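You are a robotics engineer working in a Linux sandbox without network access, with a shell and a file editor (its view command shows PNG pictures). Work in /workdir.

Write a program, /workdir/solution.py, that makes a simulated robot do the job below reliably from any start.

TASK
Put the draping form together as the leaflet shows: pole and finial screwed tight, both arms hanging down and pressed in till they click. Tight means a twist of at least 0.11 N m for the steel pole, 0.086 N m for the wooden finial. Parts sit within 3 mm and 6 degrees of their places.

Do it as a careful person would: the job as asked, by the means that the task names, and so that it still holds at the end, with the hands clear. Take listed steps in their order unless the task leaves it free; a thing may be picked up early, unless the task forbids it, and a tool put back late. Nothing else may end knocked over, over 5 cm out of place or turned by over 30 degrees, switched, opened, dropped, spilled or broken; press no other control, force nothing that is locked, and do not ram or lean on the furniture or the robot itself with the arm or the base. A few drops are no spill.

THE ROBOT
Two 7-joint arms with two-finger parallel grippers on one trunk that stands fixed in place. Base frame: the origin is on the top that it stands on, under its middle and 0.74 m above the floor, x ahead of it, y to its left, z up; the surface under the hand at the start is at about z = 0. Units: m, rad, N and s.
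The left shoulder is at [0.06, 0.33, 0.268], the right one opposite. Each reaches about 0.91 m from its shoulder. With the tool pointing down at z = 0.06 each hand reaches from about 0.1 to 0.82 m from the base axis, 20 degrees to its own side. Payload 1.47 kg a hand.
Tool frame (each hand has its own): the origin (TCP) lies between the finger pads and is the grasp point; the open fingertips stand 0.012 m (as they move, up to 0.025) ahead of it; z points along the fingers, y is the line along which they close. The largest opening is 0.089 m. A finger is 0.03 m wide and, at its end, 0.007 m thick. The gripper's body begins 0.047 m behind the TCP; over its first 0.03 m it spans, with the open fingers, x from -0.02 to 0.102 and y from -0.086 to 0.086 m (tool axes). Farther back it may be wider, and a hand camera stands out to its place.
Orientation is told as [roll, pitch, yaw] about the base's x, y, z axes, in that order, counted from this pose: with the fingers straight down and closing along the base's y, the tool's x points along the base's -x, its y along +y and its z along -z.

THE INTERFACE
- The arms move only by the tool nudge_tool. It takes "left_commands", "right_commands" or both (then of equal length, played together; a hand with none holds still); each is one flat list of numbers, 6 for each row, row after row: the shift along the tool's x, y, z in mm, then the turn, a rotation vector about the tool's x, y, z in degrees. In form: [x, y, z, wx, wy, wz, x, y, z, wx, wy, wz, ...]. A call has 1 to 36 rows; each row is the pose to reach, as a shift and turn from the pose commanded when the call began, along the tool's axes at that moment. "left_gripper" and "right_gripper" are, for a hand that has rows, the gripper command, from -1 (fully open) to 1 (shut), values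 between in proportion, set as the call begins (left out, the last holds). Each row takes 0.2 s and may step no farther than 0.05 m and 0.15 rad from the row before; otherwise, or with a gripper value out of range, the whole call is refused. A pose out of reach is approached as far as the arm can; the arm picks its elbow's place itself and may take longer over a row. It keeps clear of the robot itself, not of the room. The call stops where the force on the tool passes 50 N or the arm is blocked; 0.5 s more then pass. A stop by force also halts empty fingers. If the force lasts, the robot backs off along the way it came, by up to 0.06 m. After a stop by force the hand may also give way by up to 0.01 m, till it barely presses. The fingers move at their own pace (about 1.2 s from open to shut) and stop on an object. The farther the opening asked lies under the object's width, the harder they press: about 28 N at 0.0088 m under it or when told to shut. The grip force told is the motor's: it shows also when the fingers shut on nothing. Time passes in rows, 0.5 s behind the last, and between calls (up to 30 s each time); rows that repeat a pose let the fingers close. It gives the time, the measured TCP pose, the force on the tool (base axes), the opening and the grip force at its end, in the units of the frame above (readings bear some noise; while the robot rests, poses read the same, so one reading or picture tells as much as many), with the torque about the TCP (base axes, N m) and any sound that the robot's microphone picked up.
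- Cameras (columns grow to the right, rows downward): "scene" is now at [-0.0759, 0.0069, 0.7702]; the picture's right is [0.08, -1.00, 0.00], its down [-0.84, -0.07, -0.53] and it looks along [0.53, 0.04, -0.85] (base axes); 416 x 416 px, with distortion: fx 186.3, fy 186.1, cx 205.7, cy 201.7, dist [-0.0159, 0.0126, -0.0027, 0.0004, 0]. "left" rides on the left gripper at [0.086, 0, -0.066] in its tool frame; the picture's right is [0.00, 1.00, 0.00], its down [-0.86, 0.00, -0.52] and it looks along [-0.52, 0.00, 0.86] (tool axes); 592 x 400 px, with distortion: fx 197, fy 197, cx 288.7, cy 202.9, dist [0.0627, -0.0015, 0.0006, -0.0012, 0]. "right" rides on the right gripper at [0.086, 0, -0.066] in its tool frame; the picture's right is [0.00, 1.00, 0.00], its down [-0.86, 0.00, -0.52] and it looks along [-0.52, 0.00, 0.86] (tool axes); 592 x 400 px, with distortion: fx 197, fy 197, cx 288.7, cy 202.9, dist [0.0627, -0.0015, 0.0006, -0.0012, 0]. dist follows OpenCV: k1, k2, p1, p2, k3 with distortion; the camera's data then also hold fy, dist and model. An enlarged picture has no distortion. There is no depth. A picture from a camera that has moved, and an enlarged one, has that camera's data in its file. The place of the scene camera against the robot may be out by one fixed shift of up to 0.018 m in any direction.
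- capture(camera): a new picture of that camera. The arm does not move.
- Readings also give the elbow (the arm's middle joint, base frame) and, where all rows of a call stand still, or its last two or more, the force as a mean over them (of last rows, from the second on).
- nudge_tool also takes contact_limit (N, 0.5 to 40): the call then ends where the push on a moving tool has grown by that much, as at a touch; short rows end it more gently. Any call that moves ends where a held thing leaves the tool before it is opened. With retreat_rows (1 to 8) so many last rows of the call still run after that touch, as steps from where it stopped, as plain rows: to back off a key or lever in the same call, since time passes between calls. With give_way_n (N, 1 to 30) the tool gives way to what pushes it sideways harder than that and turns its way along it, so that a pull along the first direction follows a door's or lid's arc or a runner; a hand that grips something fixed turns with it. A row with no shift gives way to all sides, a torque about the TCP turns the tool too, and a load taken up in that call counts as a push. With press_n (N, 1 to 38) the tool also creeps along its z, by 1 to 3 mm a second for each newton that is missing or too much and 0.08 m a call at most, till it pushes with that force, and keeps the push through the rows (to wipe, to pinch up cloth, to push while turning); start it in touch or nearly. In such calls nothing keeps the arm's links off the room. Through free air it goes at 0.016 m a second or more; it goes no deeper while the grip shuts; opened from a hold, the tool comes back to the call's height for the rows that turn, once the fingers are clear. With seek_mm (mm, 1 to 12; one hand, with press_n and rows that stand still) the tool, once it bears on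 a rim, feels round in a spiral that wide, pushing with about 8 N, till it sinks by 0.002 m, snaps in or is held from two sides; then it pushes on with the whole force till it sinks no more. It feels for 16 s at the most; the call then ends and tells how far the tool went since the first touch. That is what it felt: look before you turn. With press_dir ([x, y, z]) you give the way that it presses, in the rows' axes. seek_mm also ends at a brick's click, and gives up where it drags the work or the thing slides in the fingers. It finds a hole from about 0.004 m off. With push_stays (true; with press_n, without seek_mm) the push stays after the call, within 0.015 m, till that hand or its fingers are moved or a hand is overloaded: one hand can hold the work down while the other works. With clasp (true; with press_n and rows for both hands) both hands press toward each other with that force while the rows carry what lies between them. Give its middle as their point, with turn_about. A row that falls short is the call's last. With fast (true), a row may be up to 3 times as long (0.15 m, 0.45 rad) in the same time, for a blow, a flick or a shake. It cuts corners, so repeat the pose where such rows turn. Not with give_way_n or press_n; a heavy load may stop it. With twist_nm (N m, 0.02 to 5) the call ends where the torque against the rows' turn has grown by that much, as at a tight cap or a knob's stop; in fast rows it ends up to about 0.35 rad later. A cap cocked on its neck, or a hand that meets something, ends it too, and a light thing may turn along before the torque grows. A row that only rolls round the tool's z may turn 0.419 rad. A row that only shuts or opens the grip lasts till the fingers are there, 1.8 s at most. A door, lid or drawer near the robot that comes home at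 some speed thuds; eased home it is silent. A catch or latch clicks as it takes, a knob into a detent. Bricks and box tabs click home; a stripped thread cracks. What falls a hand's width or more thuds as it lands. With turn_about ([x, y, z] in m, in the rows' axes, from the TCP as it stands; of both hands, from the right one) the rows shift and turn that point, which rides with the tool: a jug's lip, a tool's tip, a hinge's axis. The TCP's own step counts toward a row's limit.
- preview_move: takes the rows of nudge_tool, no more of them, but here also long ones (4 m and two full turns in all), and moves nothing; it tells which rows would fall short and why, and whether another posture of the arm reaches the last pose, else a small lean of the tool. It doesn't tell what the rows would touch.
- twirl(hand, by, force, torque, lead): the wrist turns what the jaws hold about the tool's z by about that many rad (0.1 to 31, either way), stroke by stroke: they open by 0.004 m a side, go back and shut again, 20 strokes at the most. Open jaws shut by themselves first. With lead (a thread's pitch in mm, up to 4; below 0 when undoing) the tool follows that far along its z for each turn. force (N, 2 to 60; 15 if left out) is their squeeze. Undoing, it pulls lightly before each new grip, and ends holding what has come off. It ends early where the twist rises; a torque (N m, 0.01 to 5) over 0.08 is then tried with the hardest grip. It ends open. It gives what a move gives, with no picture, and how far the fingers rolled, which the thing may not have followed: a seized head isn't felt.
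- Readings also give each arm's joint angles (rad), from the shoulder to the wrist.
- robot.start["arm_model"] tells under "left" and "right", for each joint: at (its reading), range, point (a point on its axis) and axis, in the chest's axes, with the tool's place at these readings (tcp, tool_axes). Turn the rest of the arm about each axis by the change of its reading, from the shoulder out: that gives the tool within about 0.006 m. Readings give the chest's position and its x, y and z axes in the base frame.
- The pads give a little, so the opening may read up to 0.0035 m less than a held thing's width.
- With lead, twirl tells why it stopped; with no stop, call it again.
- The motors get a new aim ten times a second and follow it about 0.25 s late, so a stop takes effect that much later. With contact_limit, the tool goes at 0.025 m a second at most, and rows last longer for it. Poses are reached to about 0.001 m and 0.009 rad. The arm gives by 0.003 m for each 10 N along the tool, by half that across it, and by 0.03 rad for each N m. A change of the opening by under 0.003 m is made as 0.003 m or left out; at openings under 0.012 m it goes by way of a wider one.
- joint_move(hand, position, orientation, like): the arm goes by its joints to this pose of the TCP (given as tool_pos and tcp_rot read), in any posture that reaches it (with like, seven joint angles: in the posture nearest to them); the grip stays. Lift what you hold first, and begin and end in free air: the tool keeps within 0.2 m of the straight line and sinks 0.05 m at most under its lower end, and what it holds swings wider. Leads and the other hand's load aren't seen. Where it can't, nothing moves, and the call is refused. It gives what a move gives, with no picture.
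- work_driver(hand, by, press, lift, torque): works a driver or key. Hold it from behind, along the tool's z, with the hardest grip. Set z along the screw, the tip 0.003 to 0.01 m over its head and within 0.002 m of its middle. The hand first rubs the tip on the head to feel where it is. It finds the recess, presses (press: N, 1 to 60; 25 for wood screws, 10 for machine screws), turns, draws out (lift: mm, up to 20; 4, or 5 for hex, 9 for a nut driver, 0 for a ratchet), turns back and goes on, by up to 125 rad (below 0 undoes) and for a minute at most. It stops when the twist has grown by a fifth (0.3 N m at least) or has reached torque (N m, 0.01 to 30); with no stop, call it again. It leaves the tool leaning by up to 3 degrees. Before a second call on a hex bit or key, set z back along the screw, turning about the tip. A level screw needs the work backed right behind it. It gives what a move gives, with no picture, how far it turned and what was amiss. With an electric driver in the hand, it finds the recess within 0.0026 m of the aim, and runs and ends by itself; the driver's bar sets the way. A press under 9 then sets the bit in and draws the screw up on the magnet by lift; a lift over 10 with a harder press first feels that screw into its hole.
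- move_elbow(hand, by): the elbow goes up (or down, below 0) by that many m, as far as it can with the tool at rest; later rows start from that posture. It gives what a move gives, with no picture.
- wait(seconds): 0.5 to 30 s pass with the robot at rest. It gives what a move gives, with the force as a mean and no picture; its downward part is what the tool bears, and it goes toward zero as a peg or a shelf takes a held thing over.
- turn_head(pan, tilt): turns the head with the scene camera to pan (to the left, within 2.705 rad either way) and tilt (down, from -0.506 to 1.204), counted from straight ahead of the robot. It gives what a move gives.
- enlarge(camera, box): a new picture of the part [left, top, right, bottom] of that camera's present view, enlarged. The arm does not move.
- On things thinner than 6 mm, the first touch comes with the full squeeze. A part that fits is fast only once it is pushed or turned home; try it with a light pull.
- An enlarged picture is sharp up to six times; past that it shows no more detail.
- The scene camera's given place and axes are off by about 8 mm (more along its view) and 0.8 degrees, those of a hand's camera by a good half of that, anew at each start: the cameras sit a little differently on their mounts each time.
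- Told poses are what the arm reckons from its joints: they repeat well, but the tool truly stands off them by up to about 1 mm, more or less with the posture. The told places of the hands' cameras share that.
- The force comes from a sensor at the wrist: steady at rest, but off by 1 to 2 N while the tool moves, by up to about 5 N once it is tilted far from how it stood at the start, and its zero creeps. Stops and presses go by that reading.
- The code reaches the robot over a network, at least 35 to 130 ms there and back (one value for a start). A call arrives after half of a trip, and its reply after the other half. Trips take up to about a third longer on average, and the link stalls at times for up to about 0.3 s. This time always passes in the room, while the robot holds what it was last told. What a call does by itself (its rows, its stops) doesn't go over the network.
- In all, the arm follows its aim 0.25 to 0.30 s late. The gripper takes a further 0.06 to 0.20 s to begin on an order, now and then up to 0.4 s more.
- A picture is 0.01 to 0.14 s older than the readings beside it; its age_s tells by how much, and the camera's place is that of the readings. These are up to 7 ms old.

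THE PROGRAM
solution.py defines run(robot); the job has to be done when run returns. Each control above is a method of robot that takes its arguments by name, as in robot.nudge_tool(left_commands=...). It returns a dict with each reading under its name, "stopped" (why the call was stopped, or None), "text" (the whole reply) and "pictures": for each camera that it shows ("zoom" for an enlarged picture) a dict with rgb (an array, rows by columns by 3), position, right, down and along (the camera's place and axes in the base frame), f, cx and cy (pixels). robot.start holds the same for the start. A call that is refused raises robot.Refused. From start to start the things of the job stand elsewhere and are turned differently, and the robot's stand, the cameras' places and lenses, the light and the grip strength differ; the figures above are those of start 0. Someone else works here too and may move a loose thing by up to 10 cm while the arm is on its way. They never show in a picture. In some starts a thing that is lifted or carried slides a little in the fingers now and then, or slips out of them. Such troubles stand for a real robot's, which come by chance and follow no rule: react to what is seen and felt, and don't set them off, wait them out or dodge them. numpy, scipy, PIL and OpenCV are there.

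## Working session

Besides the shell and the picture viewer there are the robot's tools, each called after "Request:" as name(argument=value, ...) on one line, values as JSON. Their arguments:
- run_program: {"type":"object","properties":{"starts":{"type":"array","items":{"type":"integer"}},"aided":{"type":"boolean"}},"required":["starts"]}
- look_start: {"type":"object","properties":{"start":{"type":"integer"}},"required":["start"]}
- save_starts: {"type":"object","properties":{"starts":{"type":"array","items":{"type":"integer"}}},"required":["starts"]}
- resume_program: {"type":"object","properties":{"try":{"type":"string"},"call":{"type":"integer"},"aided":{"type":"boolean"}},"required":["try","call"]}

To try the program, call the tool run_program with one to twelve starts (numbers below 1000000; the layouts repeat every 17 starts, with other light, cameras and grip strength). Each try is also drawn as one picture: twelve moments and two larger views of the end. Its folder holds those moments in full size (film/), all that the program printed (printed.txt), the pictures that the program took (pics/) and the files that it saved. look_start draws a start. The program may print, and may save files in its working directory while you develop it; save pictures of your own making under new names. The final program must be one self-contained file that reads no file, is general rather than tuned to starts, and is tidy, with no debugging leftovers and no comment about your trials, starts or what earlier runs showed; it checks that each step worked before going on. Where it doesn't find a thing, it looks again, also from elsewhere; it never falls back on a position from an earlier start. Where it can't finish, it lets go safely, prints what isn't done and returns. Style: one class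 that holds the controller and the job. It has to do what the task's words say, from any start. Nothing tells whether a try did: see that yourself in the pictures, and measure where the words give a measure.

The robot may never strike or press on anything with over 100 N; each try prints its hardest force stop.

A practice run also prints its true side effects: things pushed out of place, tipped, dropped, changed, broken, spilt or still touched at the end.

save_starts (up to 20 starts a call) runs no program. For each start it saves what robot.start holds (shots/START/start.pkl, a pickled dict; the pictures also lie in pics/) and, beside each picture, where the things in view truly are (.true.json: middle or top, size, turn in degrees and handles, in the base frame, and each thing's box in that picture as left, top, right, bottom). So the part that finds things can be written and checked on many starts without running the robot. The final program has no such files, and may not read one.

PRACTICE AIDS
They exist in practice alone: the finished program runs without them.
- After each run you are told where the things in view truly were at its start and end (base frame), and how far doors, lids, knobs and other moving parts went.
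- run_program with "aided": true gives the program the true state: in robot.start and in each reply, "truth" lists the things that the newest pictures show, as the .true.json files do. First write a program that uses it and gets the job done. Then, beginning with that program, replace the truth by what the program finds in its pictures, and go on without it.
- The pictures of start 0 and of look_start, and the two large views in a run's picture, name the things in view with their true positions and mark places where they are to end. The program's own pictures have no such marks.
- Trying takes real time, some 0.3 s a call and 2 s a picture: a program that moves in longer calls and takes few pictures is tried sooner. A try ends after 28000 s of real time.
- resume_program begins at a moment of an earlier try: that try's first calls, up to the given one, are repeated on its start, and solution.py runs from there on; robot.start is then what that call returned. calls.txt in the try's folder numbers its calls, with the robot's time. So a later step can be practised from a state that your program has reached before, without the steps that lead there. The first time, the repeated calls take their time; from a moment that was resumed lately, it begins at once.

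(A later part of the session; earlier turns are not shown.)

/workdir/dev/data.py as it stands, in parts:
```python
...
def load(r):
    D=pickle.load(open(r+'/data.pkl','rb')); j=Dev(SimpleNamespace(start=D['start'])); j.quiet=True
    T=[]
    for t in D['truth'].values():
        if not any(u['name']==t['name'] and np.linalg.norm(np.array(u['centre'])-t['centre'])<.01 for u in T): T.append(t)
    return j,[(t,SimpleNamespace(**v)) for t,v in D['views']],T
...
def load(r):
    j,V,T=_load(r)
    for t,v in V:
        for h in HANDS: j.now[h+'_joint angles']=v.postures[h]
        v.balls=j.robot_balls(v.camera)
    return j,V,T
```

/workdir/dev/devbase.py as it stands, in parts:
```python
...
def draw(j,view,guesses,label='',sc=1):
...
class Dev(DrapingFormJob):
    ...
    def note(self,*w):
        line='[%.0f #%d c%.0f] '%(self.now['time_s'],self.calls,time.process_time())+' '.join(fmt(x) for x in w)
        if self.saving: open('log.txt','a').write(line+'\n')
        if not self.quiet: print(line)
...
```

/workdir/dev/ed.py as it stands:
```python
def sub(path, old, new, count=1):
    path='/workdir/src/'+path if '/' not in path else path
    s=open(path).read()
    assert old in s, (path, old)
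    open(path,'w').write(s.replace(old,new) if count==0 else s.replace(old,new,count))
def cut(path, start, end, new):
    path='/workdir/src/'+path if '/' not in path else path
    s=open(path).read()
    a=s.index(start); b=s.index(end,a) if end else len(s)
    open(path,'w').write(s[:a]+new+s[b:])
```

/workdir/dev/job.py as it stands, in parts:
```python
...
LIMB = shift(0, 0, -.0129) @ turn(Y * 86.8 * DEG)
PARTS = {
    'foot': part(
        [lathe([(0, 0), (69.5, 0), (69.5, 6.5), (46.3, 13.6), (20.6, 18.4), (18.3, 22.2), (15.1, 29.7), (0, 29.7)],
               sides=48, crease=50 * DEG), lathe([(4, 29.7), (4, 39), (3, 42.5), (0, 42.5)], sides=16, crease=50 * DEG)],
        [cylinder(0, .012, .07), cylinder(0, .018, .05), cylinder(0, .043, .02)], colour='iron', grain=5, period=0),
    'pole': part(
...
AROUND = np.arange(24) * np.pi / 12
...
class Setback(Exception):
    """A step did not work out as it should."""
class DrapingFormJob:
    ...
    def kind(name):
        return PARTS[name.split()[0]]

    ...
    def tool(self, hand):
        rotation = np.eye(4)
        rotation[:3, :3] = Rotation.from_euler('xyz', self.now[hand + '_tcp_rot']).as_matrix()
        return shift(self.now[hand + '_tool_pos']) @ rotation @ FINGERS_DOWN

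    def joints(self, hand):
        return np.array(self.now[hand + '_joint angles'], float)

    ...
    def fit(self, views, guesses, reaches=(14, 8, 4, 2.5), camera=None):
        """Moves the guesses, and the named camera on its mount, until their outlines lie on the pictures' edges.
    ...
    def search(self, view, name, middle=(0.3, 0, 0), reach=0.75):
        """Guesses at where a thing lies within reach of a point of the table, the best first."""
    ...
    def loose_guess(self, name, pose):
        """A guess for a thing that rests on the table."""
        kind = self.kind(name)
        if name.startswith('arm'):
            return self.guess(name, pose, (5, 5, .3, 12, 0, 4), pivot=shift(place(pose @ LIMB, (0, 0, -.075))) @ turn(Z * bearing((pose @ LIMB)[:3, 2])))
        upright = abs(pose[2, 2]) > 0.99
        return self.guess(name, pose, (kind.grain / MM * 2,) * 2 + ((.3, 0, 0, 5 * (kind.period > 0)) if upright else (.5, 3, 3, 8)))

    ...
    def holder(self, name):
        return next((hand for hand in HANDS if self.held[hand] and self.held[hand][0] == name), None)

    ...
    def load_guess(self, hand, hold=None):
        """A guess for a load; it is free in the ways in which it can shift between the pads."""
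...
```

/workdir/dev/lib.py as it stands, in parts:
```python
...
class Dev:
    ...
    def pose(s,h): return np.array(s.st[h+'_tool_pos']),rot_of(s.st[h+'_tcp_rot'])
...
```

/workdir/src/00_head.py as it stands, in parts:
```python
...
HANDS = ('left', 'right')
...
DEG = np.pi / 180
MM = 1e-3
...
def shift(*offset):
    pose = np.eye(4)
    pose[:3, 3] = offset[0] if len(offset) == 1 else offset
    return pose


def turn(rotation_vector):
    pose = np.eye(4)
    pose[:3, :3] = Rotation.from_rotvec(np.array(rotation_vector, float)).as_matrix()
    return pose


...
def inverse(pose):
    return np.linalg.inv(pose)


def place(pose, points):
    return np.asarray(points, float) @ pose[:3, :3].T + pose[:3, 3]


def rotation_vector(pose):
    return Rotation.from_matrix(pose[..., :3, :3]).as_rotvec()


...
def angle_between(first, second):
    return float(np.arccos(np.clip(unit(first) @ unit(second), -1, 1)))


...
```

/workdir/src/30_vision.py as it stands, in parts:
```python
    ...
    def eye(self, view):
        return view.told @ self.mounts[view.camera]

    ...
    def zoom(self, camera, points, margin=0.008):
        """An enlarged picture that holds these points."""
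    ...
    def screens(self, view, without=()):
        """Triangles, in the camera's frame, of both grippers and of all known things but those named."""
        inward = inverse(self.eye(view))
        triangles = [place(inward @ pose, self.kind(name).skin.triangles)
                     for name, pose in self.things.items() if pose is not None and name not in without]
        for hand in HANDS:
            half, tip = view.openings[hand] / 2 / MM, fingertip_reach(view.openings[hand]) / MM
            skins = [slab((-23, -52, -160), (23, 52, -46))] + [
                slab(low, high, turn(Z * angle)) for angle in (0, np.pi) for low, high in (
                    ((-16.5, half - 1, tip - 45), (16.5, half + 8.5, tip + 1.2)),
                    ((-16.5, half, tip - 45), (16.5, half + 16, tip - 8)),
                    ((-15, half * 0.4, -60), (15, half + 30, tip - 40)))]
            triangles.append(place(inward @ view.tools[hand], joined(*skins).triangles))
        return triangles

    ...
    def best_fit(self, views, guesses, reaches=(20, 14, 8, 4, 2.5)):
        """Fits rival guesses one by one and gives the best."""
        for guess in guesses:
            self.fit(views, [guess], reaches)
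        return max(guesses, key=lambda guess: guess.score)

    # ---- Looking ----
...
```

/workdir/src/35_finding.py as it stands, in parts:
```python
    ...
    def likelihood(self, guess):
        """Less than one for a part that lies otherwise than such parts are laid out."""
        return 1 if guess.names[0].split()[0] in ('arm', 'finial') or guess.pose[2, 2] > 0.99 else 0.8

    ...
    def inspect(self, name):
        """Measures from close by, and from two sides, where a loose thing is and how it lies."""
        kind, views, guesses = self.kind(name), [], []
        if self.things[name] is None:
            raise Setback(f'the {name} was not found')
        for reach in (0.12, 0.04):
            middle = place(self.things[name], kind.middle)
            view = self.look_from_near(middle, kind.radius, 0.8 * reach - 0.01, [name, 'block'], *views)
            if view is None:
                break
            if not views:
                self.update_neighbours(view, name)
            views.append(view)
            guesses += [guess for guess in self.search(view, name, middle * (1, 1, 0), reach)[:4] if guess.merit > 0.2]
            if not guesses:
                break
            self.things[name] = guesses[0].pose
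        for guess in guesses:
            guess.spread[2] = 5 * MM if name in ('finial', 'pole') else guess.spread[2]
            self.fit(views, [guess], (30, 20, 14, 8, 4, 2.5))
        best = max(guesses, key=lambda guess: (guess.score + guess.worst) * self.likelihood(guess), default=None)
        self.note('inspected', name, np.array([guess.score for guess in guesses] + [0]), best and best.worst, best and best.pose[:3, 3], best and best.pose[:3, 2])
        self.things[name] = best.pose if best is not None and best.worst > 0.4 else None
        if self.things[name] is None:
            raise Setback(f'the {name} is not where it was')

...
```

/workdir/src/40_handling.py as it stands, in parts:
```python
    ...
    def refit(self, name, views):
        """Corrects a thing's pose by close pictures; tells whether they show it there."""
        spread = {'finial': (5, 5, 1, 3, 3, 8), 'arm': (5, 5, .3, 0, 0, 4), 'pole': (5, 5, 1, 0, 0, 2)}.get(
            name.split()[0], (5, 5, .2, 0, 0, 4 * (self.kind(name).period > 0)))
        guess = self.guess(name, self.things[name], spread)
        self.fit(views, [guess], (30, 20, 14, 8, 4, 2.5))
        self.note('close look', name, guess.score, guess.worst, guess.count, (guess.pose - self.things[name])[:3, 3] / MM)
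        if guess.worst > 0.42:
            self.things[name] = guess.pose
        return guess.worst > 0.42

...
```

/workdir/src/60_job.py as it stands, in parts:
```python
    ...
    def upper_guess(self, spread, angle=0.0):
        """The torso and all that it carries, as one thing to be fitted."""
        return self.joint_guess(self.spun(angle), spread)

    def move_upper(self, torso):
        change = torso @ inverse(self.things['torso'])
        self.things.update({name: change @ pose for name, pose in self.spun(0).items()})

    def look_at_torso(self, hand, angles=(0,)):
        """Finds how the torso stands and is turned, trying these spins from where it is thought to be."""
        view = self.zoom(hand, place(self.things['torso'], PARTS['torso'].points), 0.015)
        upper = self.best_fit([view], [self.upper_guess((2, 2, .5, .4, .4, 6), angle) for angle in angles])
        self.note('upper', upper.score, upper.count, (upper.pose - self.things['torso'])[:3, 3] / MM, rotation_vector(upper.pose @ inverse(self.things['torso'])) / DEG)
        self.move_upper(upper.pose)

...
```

View /tmp/a.png

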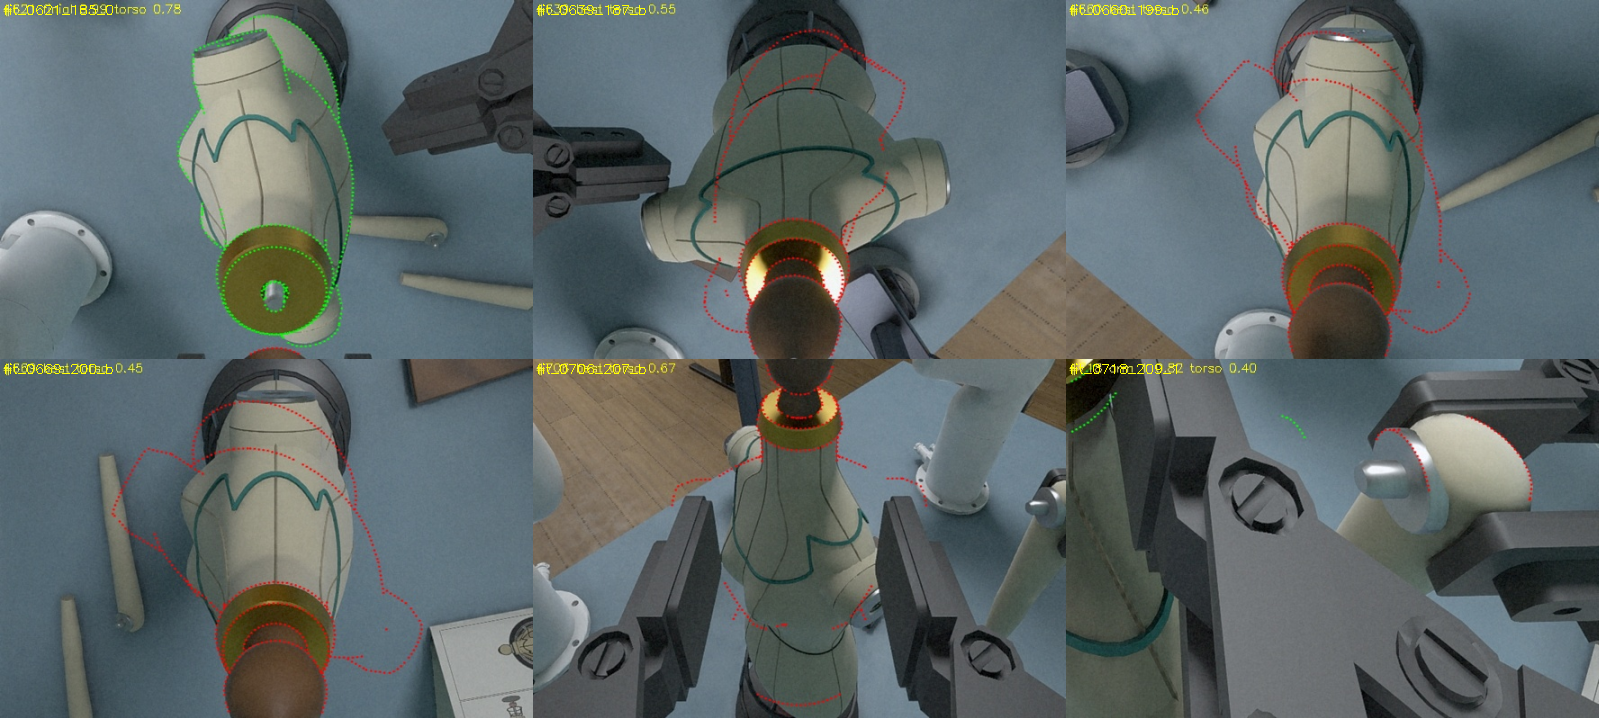

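```bash
cd /workdir; cat > dev/raw.py <<'EOF'
import sys,re
f,a,b=sys.argv[1],int(sys.argv[2]),int(sys.argv[3]); hand=sys.argv[4]
for blk in re.split(r'(?m)^#(?=\d+ )',open('/workdir/runs/%s/replies.txt'%f).read())[1:]:
    n=int(blk.split()[0])
    if a<=n<=b:
        g=lambda k:(re.search(hand+'_'+k+r': (.*)',blk) or [0,''])[1]
        print(blk.splitlines()[0][:44].replace('nudge_tool','n'),g('tool_pos'),g('tcp_rot'),'F',g('force'),'T',g('torque'),g('grip_width'),*[l[:60] for l in blk.splitlines() if l.startswith(('heard','stopped'))])
EOF
grep -n -A22 "^#295 " runs/027_start54/replies.txt | cut -c1-160; python3 dev/raw.py 027_start54 290 310 left;  python3 dev/raw.py 027_start54 290 310 right | head -3
```

```text
4388:#295 nudge_tool {}
4389-time_s: 496.3
4390-left_tool_pos: [0.27, 0.4997, 0.4996]
4391-left_tcp_rot: [0.0, 0.002, 2.356]
4392-left_force: [-0.5, 0.3, -0.2]
4393-left_torque: [-0.04, -0.09, 0.02]
4394-left_grip_width: 0.0
4395-left_finger_force: 22.7
4396-left_joint angles: [0.452, -0.696, -0.527, 1.677, -0.374, 2.061, -0.934]
4397-left_elbow: [-0.066, 0.4209, 0.5219]
4398-right_tool_pos: [0.2595, -0.0476, 0.0596]
4399-right_tcp_rot: [0.002, -0.908, -1.632]
4400-right_force: [2.6, -1.4, 0.3]
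4401-right_torque: [0.08, 0.01, 0.09]
4402-right_grip_width: 0.0248
4403-right_finger_force: 28.3
4404-right_joint angles: [1.299, 0.559, -0.161, 1.922, -0.218, 1.531, -0.278]
4405-right_elbow: [0.122, -0.1399, 0.489]
4406-right joints allow a turn about the tool's z of: [3.84, -2.967]
4407-chest position: [0.0, -0.0001, 0.2679]
4408-chest axes: [[1.0, 0.0, 0.0], [0.0, 1.0, 0.0], [0.0, 0.0, 1.0]]
4409-head pan, tilt: [0.0, 1.0]
4410-#296 nudge_tool {}
290 joint_move {'hand': 'right', 'position': [0.2701, 0.4997, 0.4996] [0.0, 0.0, 2.356] F [-0.5, 0.2, -0.2] T [-0.03, -0.09, 0.02] 0.0
291 n {} [0.2701, 0.4997, 0.4996] [0.0, 0.002, 2.356] F [-0.6, 0.3, -0.1] T [-0.05, -0.1, 0.02] 0.0
292 enlarge {'camera': 'right', 'box': [21,    F  T  
293 n {'contact_limit': 6} [0.2701, 0.4997, 0.4996] [0.0, 0.002, 2.356] F [-0.5, 0.2, -0.1] T [-0.02, -0.09, 0.02] 0.0
294 n {'right_gripper': 1.0} [0.27, 0.4997, 0.4996] [0.0, 0.002, 2.356] F [-0.5, 0.2, -0.1] T [-0.04, -0.09, 0.02] 0.0
295 n {} [0.27, 0.4997, 0.4996] [0.0, 0.002, 2.356] F [-0.5, 0.3, -0.2] T [-0.04, -0.09, 0.02] 0.0
296 n {} [0.27, 0.4997, 0.4996] [0.0, 0.002, 2.356] F [-0.6, 0.2, -0.2] T [-0.03, -0.1, 0.01] 0.0
297 n {} [0.27, 0.4997, 0.4996] [0.0, 0.002, 2.356] F [-0.6, 0.2, -0.1] T [-0.04, -0.1, 0.02] 0.0
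298 n {} [0.27, 0.4997, 0.4996] [0.0, 0.002, 2.356] F [-0.6, 0.2, -0.2] T [-0.04, -0.1, 0.01] 0.0
299 n {} [0.27, 0.4997, 0.4996] [0.0, 0.002, 2.356] F [-0.5, 0.3, -0.2] T [-0.05, -0.09, 0.02] 0.0
300 n {} [0.2701, 0.4997, 0.4996] [0.0, 0.002, 2.356] F [-0.5, 0.2, -0.2] T [-0.03, -0.1, 0.02] 0.0
301 n {} [0.27, 0.4997, 0.4996] [0.0, 0.002, 2.356] F [-0.5, 0.2, -0.2] T [-0.03, -0.1, 0.02] 0.0
302 n {} [0.27, 0.4997, 0.4996] [0.0, 0.002, 2.356] F [-0.6, 0.2, -0.2] T [-0.04, -0.1, 0.02] 0.0
303 n {} [0.27, 0.4997, 0.4996] [0.0, 0.002, 2.356] F [-0.6, 0.2, -0.2] T [-0.04, -0.1, 0.02] 0.0
304 n {} [0.27, 0.4997, 0.4996] [0.0, 0.002, 2.356] F [-0.6, 0.2, -0.3] T [-0.04, -0.1, 0.02] 0.0
305 n {} [0.27, 0.4997, 0.4996] [0.0, 0.002, 2.356] F [-0.5, 0.3, -0.1] T [-0.04, -0.09, 0.01] 0.0
306 n {} [0.2701, 0.4997, 0.4996] [0.0, 0.002, 2.356] F [-0.5, 0.1, -0.1] T [-0.02, -0.09, 0.01] 0.0
307 n {} [0.2701, 0.4997, 0.4996] [0.0, 0.002, 2.356] F [-0.5, 0.2, -0.2] T [-0.04, -0.09, 0.02] 0.0
308 n {} [0.27, 0.4997, 0.4996] [0.0, 0.002, 2.356] F [-0.5, 0.2, -0.2] T [-0.03, -0.1, 0.02] 0.0
309 n {} [0.27, 0.4997, 0.4996] [0.0, 0.002, 2.356] F [-0.5, 0.2, -0.3] T [-0.03, -0.1, 0.01] 0.0
310 n {'right_gripper': -0.05617977 [0.2701, 0.4997, 0.4996] [0.0, 0.002, 2.356] F [-0.5, 0.2, -0.2] T [-0.03, -0.09, 0.02] 0.0
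290 joint_move {'hand': 'right', 'position': [0.2595, 0.0027, 0.099] [-0.004, -0.908, -1.597] F [-0.1, -0.9, 0.1] T [0.09, -0.03, -0.06] 0.0473
291 n {} [0.2592, -0.0302, 0.0731] [-0.002, -0.908, -1.599] F [0.1, -1.1, 0.0] T [0.1, -0.02, -0.08] 0.0473
292 enlarge {'camera': 'right', 'box': [21,    F  T  
```

```bash
cd /workdir; python3 dev/raw.py 027_start54 293 311 right | cut -c5-; grep -n "twirl" runs/027_start54/log.txt | head -3;  grep -n "twirl" runs/027_start68/log.txt | head -3; python3 dev/raw.py 027_start68 207 221 left | cut -c5-; python3 dev/raw.py 027_start68 207 208 right
```

```text
n {'contact_limit': 6} [0.259, -0.0477, 0.0597] [-0.002, -0.908, -1.599] F [-0.1, -0.7, 0.0] T [0.07, -0.03, -0.05] 0.0473
n {'right_gripper': 1.0} [0.2593, -0.0476, 0.0596] [0.0, -0.908, -1.6] F [1.0, -0.6, 0.2] T [0.09, -0.07, 0.0] 0.0248
n {} [0.2595, -0.0476, 0.0596] [0.002, -0.908, -1.632] F [2.6, -1.4, 0.3] T [0.08, 0.01, 0.09] 0.0248
n {} [0.2599, -0.0478, 0.0597] [0.0, -0.908, -1.672] F [0.2, -1.3, 0.6] T [0.11, -0.06, 0.1] 0.0248
n {} [0.2603, -0.0478, 0.0597] [0.0, -0.907, -1.712] F [-0.4, -1.1, 0.0] T [0.09, -0.04, 0.08] 0.0248
n {} [0.2605, -0.0478, 0.0595] [0.0, -0.908, -1.753] F [-0.6, -1.4, 0.1] T [0.08, -0.03, 0.11] 0.0248
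n {} [0.2609, -0.048, 0.0595] [0.0, -0.908, -1.793] F [-0.6, -1.2, 0.5] T [0.09, 0.0, 0.08] 0.0248
n {} [0.2611, -0.0485, 0.0593] [0.0, -0.911, -1.834] F [-0.8, -3.2, 1.3] T [0.04, -0.03, 0.06] 0.0248
n {} [0.2616, -0.0483, 0.0594] [-0.003, -0.908, -1.871] F [0.2, -3.4, 0.8] T [-0.03, -0.01, 0.01] 0.0248
n {} [0.2621, -0.0482, 0.0595] [0.0, -0.909, -1.916] F [-0.1, -1.4, 0.1] T [0.06, -0.03, -0.01] 0.0248
n {} [0.2625, -0.048, 0.0596] [0.0, -0.908, -1.953] F [0.4, -0.6, 0.2] T [0.14, -0.06, -0.05] 0.0248
n {} [0.263, -0.0474, 0.0595] [0.003, -0.906, -1.995] F [0.6, 0.3, -0.1] T [0.09, -0.05, -0.1] 0.0244
n {} [0.2633, -0.0478, 0.0595] [0.0, -0.904, -2.037] F [1.2, 1.4, 0.2] T [0.14, -0.21, -0.11] 0.0239
n {} [0.2638, -0.0477, 0.0596] [0.004, -0.902, -2.075] F [0.2, 0.2, -0.4] T [0.06, -0.09, -0.12] 0.0239
n {} [0.2641, -0.0481, 0.0595] [0.001, -0.909, -2.112] F [2.3, -0.5, 0.1] T [0.14, -0.08, 0.02] 0.0235
n {} [0.2643, -0.0482, 0.0595] [0.002, -0.907, -2.152] F [2.3, -0.4, -0.1] T [0.11, -0.01, 0.08] 0.0235
n {} [0.2646, -0.0486, 0.0596] [0.002, -0.908, -2.192] F [1.4, 1.0, -0.2] T [0.07, -0.02, 0.12] 0.0235
n {'right_gripper': -0.05617977 [0.2637, -0.0491, 0.0602] [0.002, -0.908, -2.201] F [0.0, -0.9, -0.2] T [0.07, 0.0, -0.11] 0.0473
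n {} [0.2936, -0.0082, 0.1003] [0.002, -0.908, -2.201] F [-0.2, -0.8, 0.0] T [0.08, -0.03, -0.08] 0.0473
137:[473 #274 c62] twirl True 18.13 1.38
299:[982 #629 c123] twirl False 17.28 2.864
300:[1051 #630 c123] twirl False 15.71 -0.1365
103:[293 #185 c40] twirl False 16.06 2.546
104:[319 #186 c40] twirl True 2.356 1.434
238:[729 #488 c88] twirl False 16.93 3.223
n {} [0.2003, 0.5602, 0.5001] [0.002, 0.0, 2.356] F [0.1, -0.1, -0.1] T [0.02, 0.02, 0.0] 0.0887
n {} [0.2003, 0.5602, 0.5001] [0.002, 0.0, 2.356] F [0.0, 0.0, 0.0] T [0.0, -0.01, 0.0] 0.0887
n {'right_gripper': 1.0} [0.2003, 0.5602, 0.5001] [0.002, 0.0, 2.356] F [0.2, 0.0, -0.2] T [0.0, 0.02, 0.0] 0.0887
n {} [0.2003, 0.5602, 0.5001] [0.002, 0.0, 2.356] F [0.0, 0.1, -0.2] T [-0.01, -0.01, 0.0] 0.0887
n {} [0.2003, 0.5602, 0.5001] [0.002, 0.0, 2.356] F [0.1, 0.0, -0.2] T [-0.01, 0.01, 0.0] 0.0887
n {} [0.2003, 0.5602, 0.5001] [0.002, 0.0, 2.356] F [0.0, 0.1, -0.2] T [-0.01, -0.01, 0.0] 0.0887
n {} [0.2003, 0.5602, 0.5001] [0.002, 0.0, 2.356] F [0.0, 0.0, -0.1] T [0.0, -0.01, 0.0] 0.0887
n {} [0.2002, 0.5602, 0.5001] [0.002, 0.0, 2.356] F [-0.1, 0.0, -0.1] T [-0.01, -0.01, 0.0] 0.0887
n {} [0.2003, 0.5602, 0.5001] [0.002, 0.0, 2.356] F [0.0, 0.0, -0.1] T [-0.01, -0.01, 0.0] 0.0887
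n {} [0.2003, 0.5602, 0.5001] [0.002, 0.0, 2.356] F [-0.1, 0.1, -0.3] T [-0.01, -0.02, 0.0] 0.0887
n {} [0.2003, 0.5602, 0.5001] [0.002, 0.0, 2.356] F [0.0, 0.1, -0.3] T [-0.02, -0.01, 0.0] 0.0887
n {} [0.2003, 0.5602, 0.5001] [0.002, 0.0, 2.356] F [-0.1, 0.1, -0.1] T [-0.02, -0.01, 0.0] 0.0887
n {} [0.2003, 0.5602, 0.5001] [0.002, 0.0, 2.356] F [0.0, -0.1, -0.1] T [0.02, 0.0, 0.0] 0.0887
n {} [0.2003, 0.5602, 0.5001] [0.002, 0.0, 2.356] F [0.0, 0.0, -0.1] T [0.0, -0.01, 0.0] 0.0887
n {'right_gripper': -0.05617977 [0.2003, 0.5602, 0.5001] [0.002, 0.0, 2.356] F [0.0, 0.0, -0.2] T [0.0, 0.0, 0.0] 0.0887
207 n {} [0.2794, -0.0269, 0.0616] [0.004, -0.733, -1.789] F [-0.2, 0.9, -0.1] T [-0.11, -0.02, 0.05] 0.0471
208 n {} [0.2794, -0.0269, 0.0615] [0.004, -0.733, -1.789] F [-0.4, 1.2, 0.1] T [-0.12, -0.05, 0.08] 0.0471
```

```bash
cd /workdir; f() { awk -v a=$2 -v b=$3 '{n=substr($2,2)+0; if (n>=a && n<=b) print}' runs/$1/log.txt | grep -v "  best\|  option\|MARK" | sed 's/^\[[0-9]* //; s/ c[0-9]*\]//' | cut -c1-150; }; f 027_start54 85 228; echo; f 027_start54 312 350;  echo; f 027_start54 410 445; echo 63; f 027_start63 265 325;  f 027_start63 515 545
```

```text
#94 refresh 0.9859 71 [-0.0125 0.4459 0.0006] []
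#102 inspected finial [0.8843 0.2462 0.2322 0.3052 0.873 0.3816 0.3613 0.2757 0] 0.8698 [0.3896 0.1062 0.0093] [-0.4039 0.9006 0.1609]
#102 tilt finial 80.74
#110 close look finial 0.9582 0.9582 156 [0.5799 0.4171 -0.349]
#112 close look finial 0.7863 0.7425 301 [-0.0988 0.6077 0.82]
#115 closed finial 0.0265 27.3 [0 -0.2 -0.1] [-0.2603 -0.2174 0.1881]
#117 load finial 0.9892 93 [-0.75 1.39 1.14] [-3.15 0.23 -3.86]
#123 load finial 0.957 93 [-1.34 0.00 -0.17] [1.46 -0.76 1.86]
#125 set down finial -0.004593 [0.30 -1.20 2.50] [-0.0008 0.0018 1]
#128 close look finial 0.7563 0.7563 119 [-0.27 1.10 -1.39]
#128 tilt finial 3.608
#136 inspected plate [0.7529 0.3703 0.7568 0.4125 0] 0.7514 [0.2076 -0.2341 -0.0002] [0.00 0.00 1.00]
#144 close look plate 0.6407 0.6407 328 [0.0133 0.6016 0.0537]
#146 close look plate 0.6367 0.6218 623 [-0.0142 0.0384 0.1413]
#149 closed plate 0.0336 27.9 [0.00 -0.20 1.50] [0.2709 -0.0583 -0.9653]
#151 load plate 0.7727 225 [-1.48 -0.15 1.15] [0.03 -1.50 0.01]
#151 SETBACK making room the plate slipped out of the fingers
#162 refresh 0.9788 69 [-0.2213 0.3059 0.0019] []
#169 inspected plate [0.7604 0.4054 0.7528 0.3965 0] 0.6386 [0.2583 -0.1653 -0.0001] [0.00 0.00 1.00]
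#177 close look plate 0.6718 0.6718 326 [-1.24 -0.16 0.11]
#179 close look plate 0.6501 0.6367 629 [-0.038 -0.0546 0.0079]
#182 closed plate 0.0353 27.2 [0 0.1 -0.1] [-0.1981 0.5276 -0.2859]
#184 load plate 0.7816 207 [-0.76 1.56 5.31] [-0.27 -1.30 0.00]
#184 SETBACK making room the plate slipped out of the fingers
#195 refresh 0.9718 71 [-0.1078 0.3799 0.0026] []
#204 inspected plate [0.8593 0.408 0.8615 0.417 0] 0.86 [0.3513 -0.0022 0.0001] [0.00 0.00 1.00]
#209 close look plate 0.7072 0.7072 326 [-0.34 0.3943 0.0276]
#211 close look plate 0.602 0.5251 636 [0.0912 -0.0435 0.0236]
#214 closed plate 0.0357 27.3 [0.1 -0.7 0.1] [0.1077 0.4082 0.1279]
#216 load plate 0.7266 249 [-0.6385 -0.5506 0.2734] [0.08 -1.13 0.01]
#218 SETBACK making room the plate slipped out of the fingers
#228 refresh 0.9707 71 [-0.0304 0.4991 0.0013] []

#321 refresh 0.9143 108 [-0.56 1.29 -0.00] []
#328 inspected ring [0.8365 0.4166 0.8269 0.4202 0] 0.7661 [0.2872 0.1591 0.0001] [0.00 0.00 1.00]
#328 tilt ring 0
#333 close look ring 0.8491 0.8491 300 [0.2731 0.8282 -0.0745]
#335 close look ring 0.4575 0.09529 629 [-0.0887 0.0041 -0.1087]
#335 SETBACK the pincushion the ring is not where it was
#345 refresh 0.93 108 [-0.52 1.24 -0.00] []

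#418 inspected cage [0.8266 0.8232 0.8368 0.5907 0] 0.8189 [0.2114 0.2644 -0.0006] [0 0 1]
#418 tilt cage 0
#425 close look cage 0.7188 0.7188 461 [0.7032 0.0881 -0.0294]
#427 close look cage 0.7565 0.7024 906 [0.0044 -0.1663 -0.1125]
#430 closed cage 0.0229 27.7 [-0.1 -0.8 -0.4] [0.2891 0.1944 0.1575]
#430 SETBACK the cage the cage slipped out of the fingers
#440 refresh 0.9236 120 [0.7248 0.7839 -0.0014] []
63
#270 refresh 0.7709 97 [0.65 1.51 0.01] []
#278 inspected ring [0.8576 0.4131 0.8618 0.4698 0] 0.6947 [0.393 0.2152 -0.0002] [0.00 0.00 1.00]
#278 tilt ring 0
#283 close look ring 0.9016 0.9016 305 [-0.1532 0.5474 -0.1102]
#285 close look ring 0.8475 0.7906 630 [-0.1431 -0.0365 -0.169]
#288 closed ring 0.0517 27 [0.3 -0.1 0.2] [-0.274 0.284 0.5137]
#292 load ring 0.3364 206 [-1.00 0.26 0.74] [0.1002 -0.3074 -0.0877]
#292 SETBACK the pincushion the ring slipped out of the fingers
#299 refresh 0.7773 90 [0.61 1.51 0.01] []
#303 inspected ring [0] None None None
#303 SETBACK the pincushion the ring is not where it was
#309 refresh 0.767 97 [0.71 1.50 0.01] ['ring']
#318   located scene ring 0.6962 [0.408 0.218 -0]
#516 inspected plate [0.8433 0.4011 0.8434 0.3051 0] 0.8182 [0.2325 -0.0243 0] [0.00 0.00 1.00]
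#516 tilt plate 0
#520 close look plate 0.6824 0.6824 322 [0.4439 0.0603 0.0092]
#522 close look plate 0.6802 0.6791 623 [0.0163 -0.0111 -0.0035]
#525 closed plate 0.0336 28 [-0.50 -0.10 1.00] [-0.1789 0.1993 -0.5143]
#525 SETBACK the neck plate the plate slipped out of the fingers
#532 refresh 0.7344 253 [3.89 -0.15 0.01] []
#541 inspected plate [0.7458 0.3608 0.7424 0.3498 0] 0.7212 [0.2325 -0.0246 -0] [0.00 0.00 1.00]
#541 tilt plate 0
```

```bash
cd /workdir; cat dev/tools.py | head -30; cat >> dev/tools.py <<'EOF'

def rec(run,call):
    import glob
    w,st=pickle.load(open('/workdir/runs/%s/rec_%04d.pkl'%(run,call),'rb'))
    j=Dev.__new__(Dev); vars(j).update(st); j.saving=False; j.random=np.random.default_rng(0); j.overviews={}; j.hints={h:j.joints(h) for h in HANDS}; j.aims={h:j.tool(h) for h in HANDS}
    w=dict(w); w['rgb']=cv2.imdecode(w.pop('jpg'),1)
    return j,SimpleNamespace(**w)
def calls(run,pat):
    import re
    return [int(m.group(1)) for l in open('/workdir/runs/%s/log.txt'%run) if (m:=re.match(r'\[\d+ #(\d+) c\d+\] '+pat,l))]
def sheet(ims,cols,out='/tmp/a.png',scale=1):
    ims=[cv2.resize(i,None,fx=scale,fy=scale,interpolation=cv2.INTER_AREA) for i in ims]
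    h=max(i.shape[0] for i in ims);w=max(i.shape[1] for i in ims)
    M=np.zeros(((len(ims)+cols-1)//cols*h,cols*w,3),np.uint8)
    for k,i in enumerate(ims): M[k//cols*h:k//cols*h+i.shape[0],k%cols*w:k%cols*w+i.shape[1]]=i
    cv2.imwrite(out,M)
EOF
cat > dev/t20.py <<'EOF'
exec(open('/workdir/dev/tools.py').read())
def rolled(g,angles): return [SimpleNamespace(**{**vars(g),'pose':g.pose@LIMB@turn(Z*a*DEG)@inverse(LIMB)}) for a in angles]
A=np.arange(-180,180,30); ims=[]
for run in ('027_start68','027_start56','027_start63','027_start54'):
    for name in ('arm 1','arm 2'):
        c=calls(run,'close look '+name)[-2:]
        j,v1=rec(run,c[0]); j,v2=rec(run,c[1])
        G=rolled(j.loose_guess(name,j.things[name]),A)
        for g in G: j.fit([v1,v2],[g],(30,20,14,8,4,2.5))
        ev=np.array([g.count*(g.score-.45) for g in G]); g=G[ev.argmax()]
        print(run,name,'close',ev.round().astype(int),'roll %.0f'%(angle_between(g.pose[:3,2],Z)/DEG),'%.2f'%g.score)
        ims.append(draw(j,v2,[g]))
        c=calls(run,'load '+name)[-1]
        j,v=rec(run,c); h=j.holder(name)
        G=rolled(j.load_guess(h),A)
        for g in G: j.fit([v],[g],(20,14,8,4,2.5))
        ev=np.array([g.count*(g.score-.45) for g in G]); g=G[ev.argmax()]
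        print(run,name,' load',ev.round().astype(int),'%.2f'%g.score)
        ims.append(draw(j,v,[g]))
sheet(ims,4,scale=.62)
EOF
python3 dev/t20.py
```

```text
import sys,pickle,json,time
sys.path.insert(0,'/workdir/dev')
exec(open('/workdir/dev/job.py').read()); exec(open('/workdir/dev/devbase.py').read())
def offline(s=9):
    st=pickle.load(open(f'/workdir/shots/{s%17}/start.pkl','rb')); st['truth']=json.load(open(f'/workdir/shots/{s%17}/pics/000_scene.true.json'))['things']
    return Dev(SimpleNamespace(start=st))
Dev.saving=False
def sheet(ims,cols,out='/workdir/dev/a.png',sc=1):
    h=max(i.shape[0] for i in ims);w=max(i.shape[1] for i in ims)
    M=np.zeros(((len(ims)+cols-1)//cols*h,cols*w,3),np.uint8)
    for k,i in enumerate(ims): M[k//cols*h:k//cols*h+i.shape[0],k%cols*w:k%cols*w+i.shape[1]]=i
    cv2.imwrite(out,cv2.resize(M,None,fx=sc,fy=sc,interpolation=cv2.INTER_AREA) if sc!=1 else M)
def section(j,view,T,r0,r1,z0,z1,k,grid=5,label='',side=None):
    """picture laid on the plane through the z axis of T that faces the camera; mm, k px per mm"""
    eye=j.eye(view); c=place(inverse(T),eye[:3,3]); x=unit(np.cross(Z,c)) if side is None else side
    rs=np.arange(r0,r1,1/k); zs=np.arange(z1,z0,-1/k)
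    pts=(rs[None,:,None]*x+zs[:,None,None]*Z)*MM
    uv=j.pixels(view.lens,place(inverse(eye)@T,pts)).astype('f')
    im=cv2.remap(bright(view.rgb),uv[...,0],uv[...,1],cv2.INTER_CUBIC); ov=im.copy()
    for r in np.arange(np.ceil(r0/grid)*grid,r1,grid):
        cv2.line(ov,(int((r-r0)*k),0),(int((r-r0)*k),9999),(0,255,255),1)
        if r%(2*grid)==0: cv2.putText(im,'%d'%r,(int((r-r0)*k)-6,len(zs)-3),0,.35,(0,0,255),1)
    for z in np.arange(np.ceil(z0/grid)*grid,z1,grid):
        cv2.line(ov,(0,int((z1-z)*k)),(9999,int((z1-z)*k)),(0,255,255),1)
        if z%(2*grid)==0: cv2.putText(im,'%d'%z,(0,int((z1-z)*k)+3),0,.35,(0,0,255),1)
    im=cv2.addWeighted(im,.8,ov,.2,0); cv2.putText(im,label+' el%.0f'%(90-angle_between(c-Z*(z0+z1)/2*MM,Z)/DEG),(25,12),0,.4,(255,255,255),1)
    return im
027_start68 arm 1 close [122  99 104  82  83 131 162 111 139 133 117 127] roll 33 0.87
027_start68 arm 1  load [31 26 24  6  6 22 64 19 27 33 28 35] 0.82
027_start68 arm 2 close [128 117 125 116  86 102  70  79 126 165 119 133] roll 33 0.88
027_start68 arm 2  load [42 43 39 42 28 18 20 16 32 67 38 42] 0.83
027_start56 arm 1 close [116 118 101  98  89 101 169 109 122 115 110 113] roll 32 0.89
027_start56 arm 1  load [37 34 34  5 13 41 72 37 50 39 44 42] 0.86
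027_start56 arm 2 close [ 93 104 104  95  82  81  53  58 152 153  96 108] roll 32 0.82
027_start56 arm 2  load [ 42  29  23  13  11  10  -4 -11  17  17  23  49] 0.73
027_start63 arm 1 close [112 125 118 116  80  85  61  50 185 177 100 112] roll 31 0.89
027_start63 arm 1  load [31 38 36 26 17 13  2  8 12 13 27 26] 0.67
027_start63 arm 2 close [110 112 103 106  84  98  77  87 108 142 117 120] roll 32 0.82
027_start63 arm 2  load [39 39 45 40 17 25 24 40 84 37 37 37] 0.93
027_start54 arm 1 close [133 110 116 112 110 188 189 124 133 134 132 132] roll 32 0.94
027_start54 arm 1  load [42 30 31 31 28 31 74 43 40 42 35 35] 0.88
027_start54 arm 2 close [128 112 116 106 106 112 149 120 133 131 125 123] roll 24 0.83
027_start54 arm 2  load [42 37 37 30 25 33 76 33 42 47 38 43] 0.89
```

View /tmp/a.png

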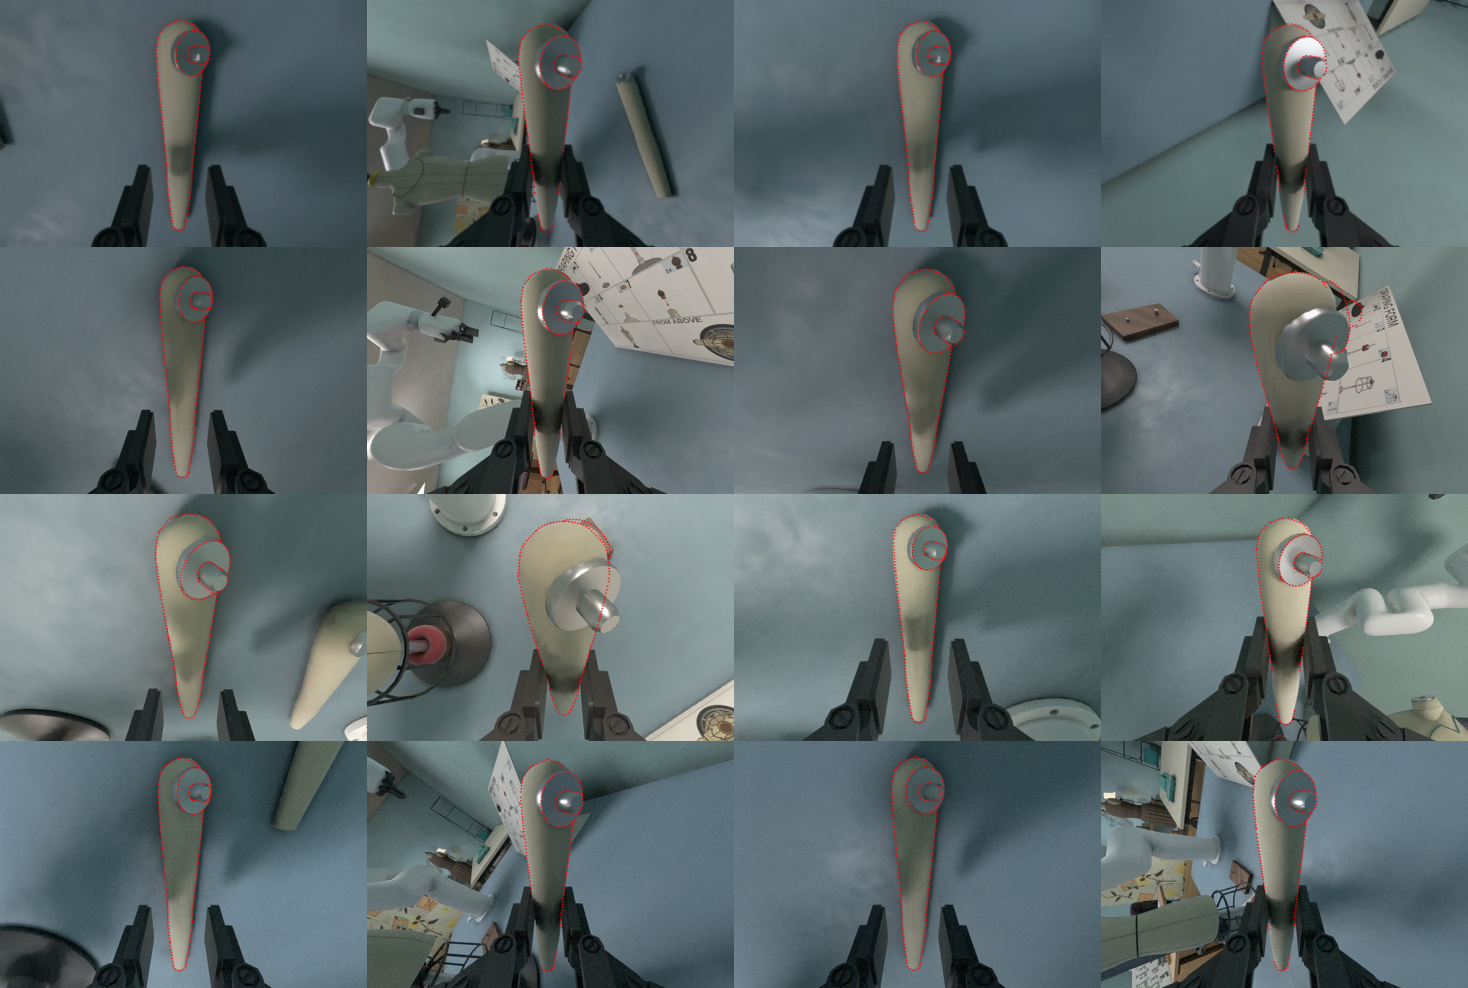

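```bash
cd /workdir; cp -r src /tmp/src_027; cat > /tmp/e.py <<'EOF'
exec(open('/workdir/dev/ed.py').read())
# vision
sub('30_vision.py','''        """Fits rival guesses one by one and gives the best."""
        for guess in guesses:
            self.fit(views, [guess], reaches)
        return max(guesses, key=lambda guess: guess.score)
''','''        """Fits rival guesses one by one and gives the one that the most edges speak for."""
        for guess in guesses:
            self.fit(views, [guess], reaches)
        return max(guesses, key=lambda guess: guess.count * (guess.score - 0.35))

    def polish(self, views, guess):
        """Fits a guess closely. An arm looks much the same on whichever side it lies, so all are tried."""
        rolls = AROUND if guess.names[0].startswith('arm') else [0]
        return self.best_fit(views, [SimpleNamespace(**{**vars(guess), 'pose': guess.pose @ LIMB @ turn(Z * roll) @ inverse(LIMB)})
                                     for roll in rolls], (30, 20, 14, 8, 4, 2.5))
''')
sub('30_vision.py','''        """Triangles, in the camera's frame, of both grippers and of all known things but those named."""
        inward = inverse(self.eye(view))
        triangles = [place(inward @ pose, self.kind(name).skin.triangles)
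                     for name, pose in self.things.items() if pose is not None and name not in without]
''','''        """Triangles, in the camera's frame, of both grippers and of all known things but those named."""
        inward = inverse(self.eye(view))
        loads = {load[0]: view.tools[hand] @ load[1] for hand, load in self.held.items() if load}
        triangles = [place(inward @ pose, self.kind(name).skin.triangles)
                     for name, pose in {**self.things, **loads}.items() if pose is not None and name not in without]
''')
sub('35_finding.py','''        best = max(guesses, key=lambda guess: (guess.score + guess.worst) * self.likelihood(guess), default=None)
''','''        best = max(guesses, key=lambda guess: (guess.score + guess.worst) * self.likelihood(guess), default=None)
        best = best and self.polish(views, best)
''')
cut('40_handling.py','''        spread = {'finial': (5, 5, 1''','''        self.note('close look\'''','''        spread = {'finial': (5, 5, 1, 3, 3, 8), 'pole': (5, 5, 1, 0, 0, 2)}.get(
            name, (5, 5, .2, 0, 0, 4 * (self.kind(name).period > 0)))
        pose = self.things[name]
        guess = self.polish(views, self.loose_guess(name, pose) if name.startswith('arm') else self.guess(name, pose, spread))
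''')
sub('40_handling.py','''        swivels = (0, -12, 12) if name == 'finial' else (0,)
        axis = Y @ pivot[:3, :3]
        return [self.load_guess(hand, shift(down * slide) @ pivot @ turn(axis * swing * DEG) @ turn(X * swivel * DEG)
                                @ inverse(pivot) @ hold) for slide in slides for swing in swings for swivel in swivels]
''','''        swivels = [0 * X]
        if name == 'finial':
            swivels += [-12 * X, 12 * X]
        elif name.startswith('arm') and np.linalg.norm(hold[:3, 3]) > 0.04:
            swivels += [-30 * Z, -15 * Z, 15 * Z, 30 * Z]
        axis = Y @ pivot[:3, :3]
        return [self.load_guess(hand, shift(down * slide) @ pivot @ turn(axis * swing * DEG) @ turn(swivel * DEG)
                                @ inverse(pivot) @ hold) for slide in slides for swing in swings for swivel in swivels]
''')
sub('60_job.py','''    def look_at_torso(self, hand, angles=(0,)):
        """Finds how the torso stands and is turned, trying these spins from where it is thought to be."""
        view = self.zoom(hand, place(self.things['torso'], PARTS['torso'].points), 0.015)
        upper = self.best_fit([view], [self.upper_guess((2, 2, .5, .4, .4, 6), angle) for angle in angles])
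        self.note('upper', upper.score, upper.count, (upper.pose - self.things['torso'])[:3, 3] / MM, rotation_vector(upper.pose @ inverse(self.things['torso'])) / DEG)
        self.move_upper(upper.pose)
''','''    def look_at_torso(self, hand):
        """Finds how the torso stands and how far it has spun on the pole; gives the picture."""
        view = self.zoom(hand, place(self.things['torso'], PARTS['torso'].points), 0.015)
        upper = self.best_fit([view], [self.upper_guess((2, 2, .5, .4, .4, 6), angle * DEG) for angle in range(-90, 90, 12)]
                              + [self.upper_guess((2, 2, .5, .4, .4, 3))])
        self.note('upper', upper.score, upper.count, (upper.pose - self.things['torso'])[:3, 3] / MM, rotation_vector(upper.pose @ inverse(self.things['torso'])) / DEG)
        if upper.score < 0.35:
            raise Setback('the torso is not where it was')
        self.move_upper(upper.pose)
        return view
''')
EOF
python3 /tmp/e.py; python3 dev/build.py dev/devbase.py dev/e8.py; cat > dev/t21.py <<'EOF'
exec(open('/workdir/dev/tools.py').read())
A=np.arange(-90,90,12); ims=[]
for run in ('027_start68','027_start56','027_start63','027_start54'):
    for c in calls(run,'upper'):
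        j,v=rec(run,c); t=time.time()
        G=[j.upper_guess((2,2,.5,.4,.4,6),a*DEG) for a in A]+[j.upper_guess((2,2,.5,.4,.4,3))]
        g=j.best_fit([v],G); ev=np.array([q.count*(q.score-.35) for q in G])
        sp=np.array([rotation_vector(q.pose@inverse(j.things['torso']))[2]/DEG for q in G]); b=sp[ev.argmax()]
        print(run[-2:],c,'%.2f'%g.score,g.count,'spin %.1f'%b,'ev %.0f'%ev.max(),'rival %.0f'%ev[np.abs(sp-b)>8].max(),'%.1fs'%(time.time()-t))
        if run[-2:] in('54','68'): ims.append(draw(j,v,[g]))
sheet(ims[:9]+ims[-9:-2],4,scale=.6)
EOF
python3 dev/t21.py
```

```text
68 498 0.79 347 spin -50.4 ev 152 rival 72 3.0s
68 522 0.71 388 spin -8.2 ev 140 rival 35 2.9s
68 528 0.70 415 spin -4.4 ev 144 rival 75 2.8s
68 567 0.78 247 spin -0.0 ev 105 rival 63 1.9s
68 613 0.72 261 spin -1.2 ev 97 rival 52 2.2s
68 633 0.61 459 spin 0.0 ev 117 rival 42 3.4s
68 639 0.65 457 spin 0.2 ev 137 rival 51 3.5s
68 676 0.71 236 spin -3.8 ev 84 rival 52 1.4s
68 721 0.55 297 spin 1.9 ev 60 rival 59 1.7s
56 625 0.62 383 spin -20.4 ev 103 rival 63 3.0s
56 645 0.85 384 spin -0.2 ev 190 rival 78 2.7s
56 654 0.84 380 spin 0.1 ev 186 rival 72 2.7s
56 688 0.83 229 spin 0.0 ev 109 rival 80 2.0s
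56 724 0.77 260 spin 0.1 ev 109 rival 64 2.3s
56 743 0.77 359 spin -0.4 ev 152 rival 75 3.3s
56 752 0.45 363 spin -2.4 ev 37 rival -9 3.3s
56 792 0.74 234 spin -12.2 ev 91 rival 73 2.1s
56 842 0.80 276 spin -1.4 ev 125 rival 70 2.5s
63 640 0.85 354 spin -38.4 ev 178 rival 73 2.7s
63 661 0.72 405 spin 0.1 ev 151 rival 79 2.9s
63 667 0.73 401 spin -0.1 ev 153 rival 84 3.0s
63 707 0.82 239 spin 0.1 ev 111 rival 62 2.0s
63 745 0.76 260 spin -1.1 ev 106 rival 64 2.3s
63 765 0.66 472 spin 0.0 ev 146 rival 74 3.5s
63 773 0.64 477 spin 0.4 ev 138 rival 56 3.6s
63 813 0.80 257 spin 0.2 ev 115 rival 75 2.5s
63 858 0.79 287 spin -0.1 ev 127 rival 93 2.6s
54 639 0.84 355 spin -50.1 ev 173 rival 109 2.8s
54 660 0.74 377 spin -49.2 ev 149 rival 73 3.1s
54 669 0.76 365 spin -46.4 ev 151 rival 67 3.2s
54 706 0.84 256 spin -57.5 ev 125 rival 83 2.0s
54 773 0.77 293 spin -73.0 ev 122 rival 116 2.4s
54 793 0.70 452 spin -73.5 ev 160 rival 98 3.3s
54 802 0.83 424 spin -69.0 ev 203 rival 88 3.5s
54 837 0.79 290 spin -58.0 ev 126 rival 78 2.4s
54 902 0.72 282 spin -65.7 ev 104 rival 76 2.7s
```

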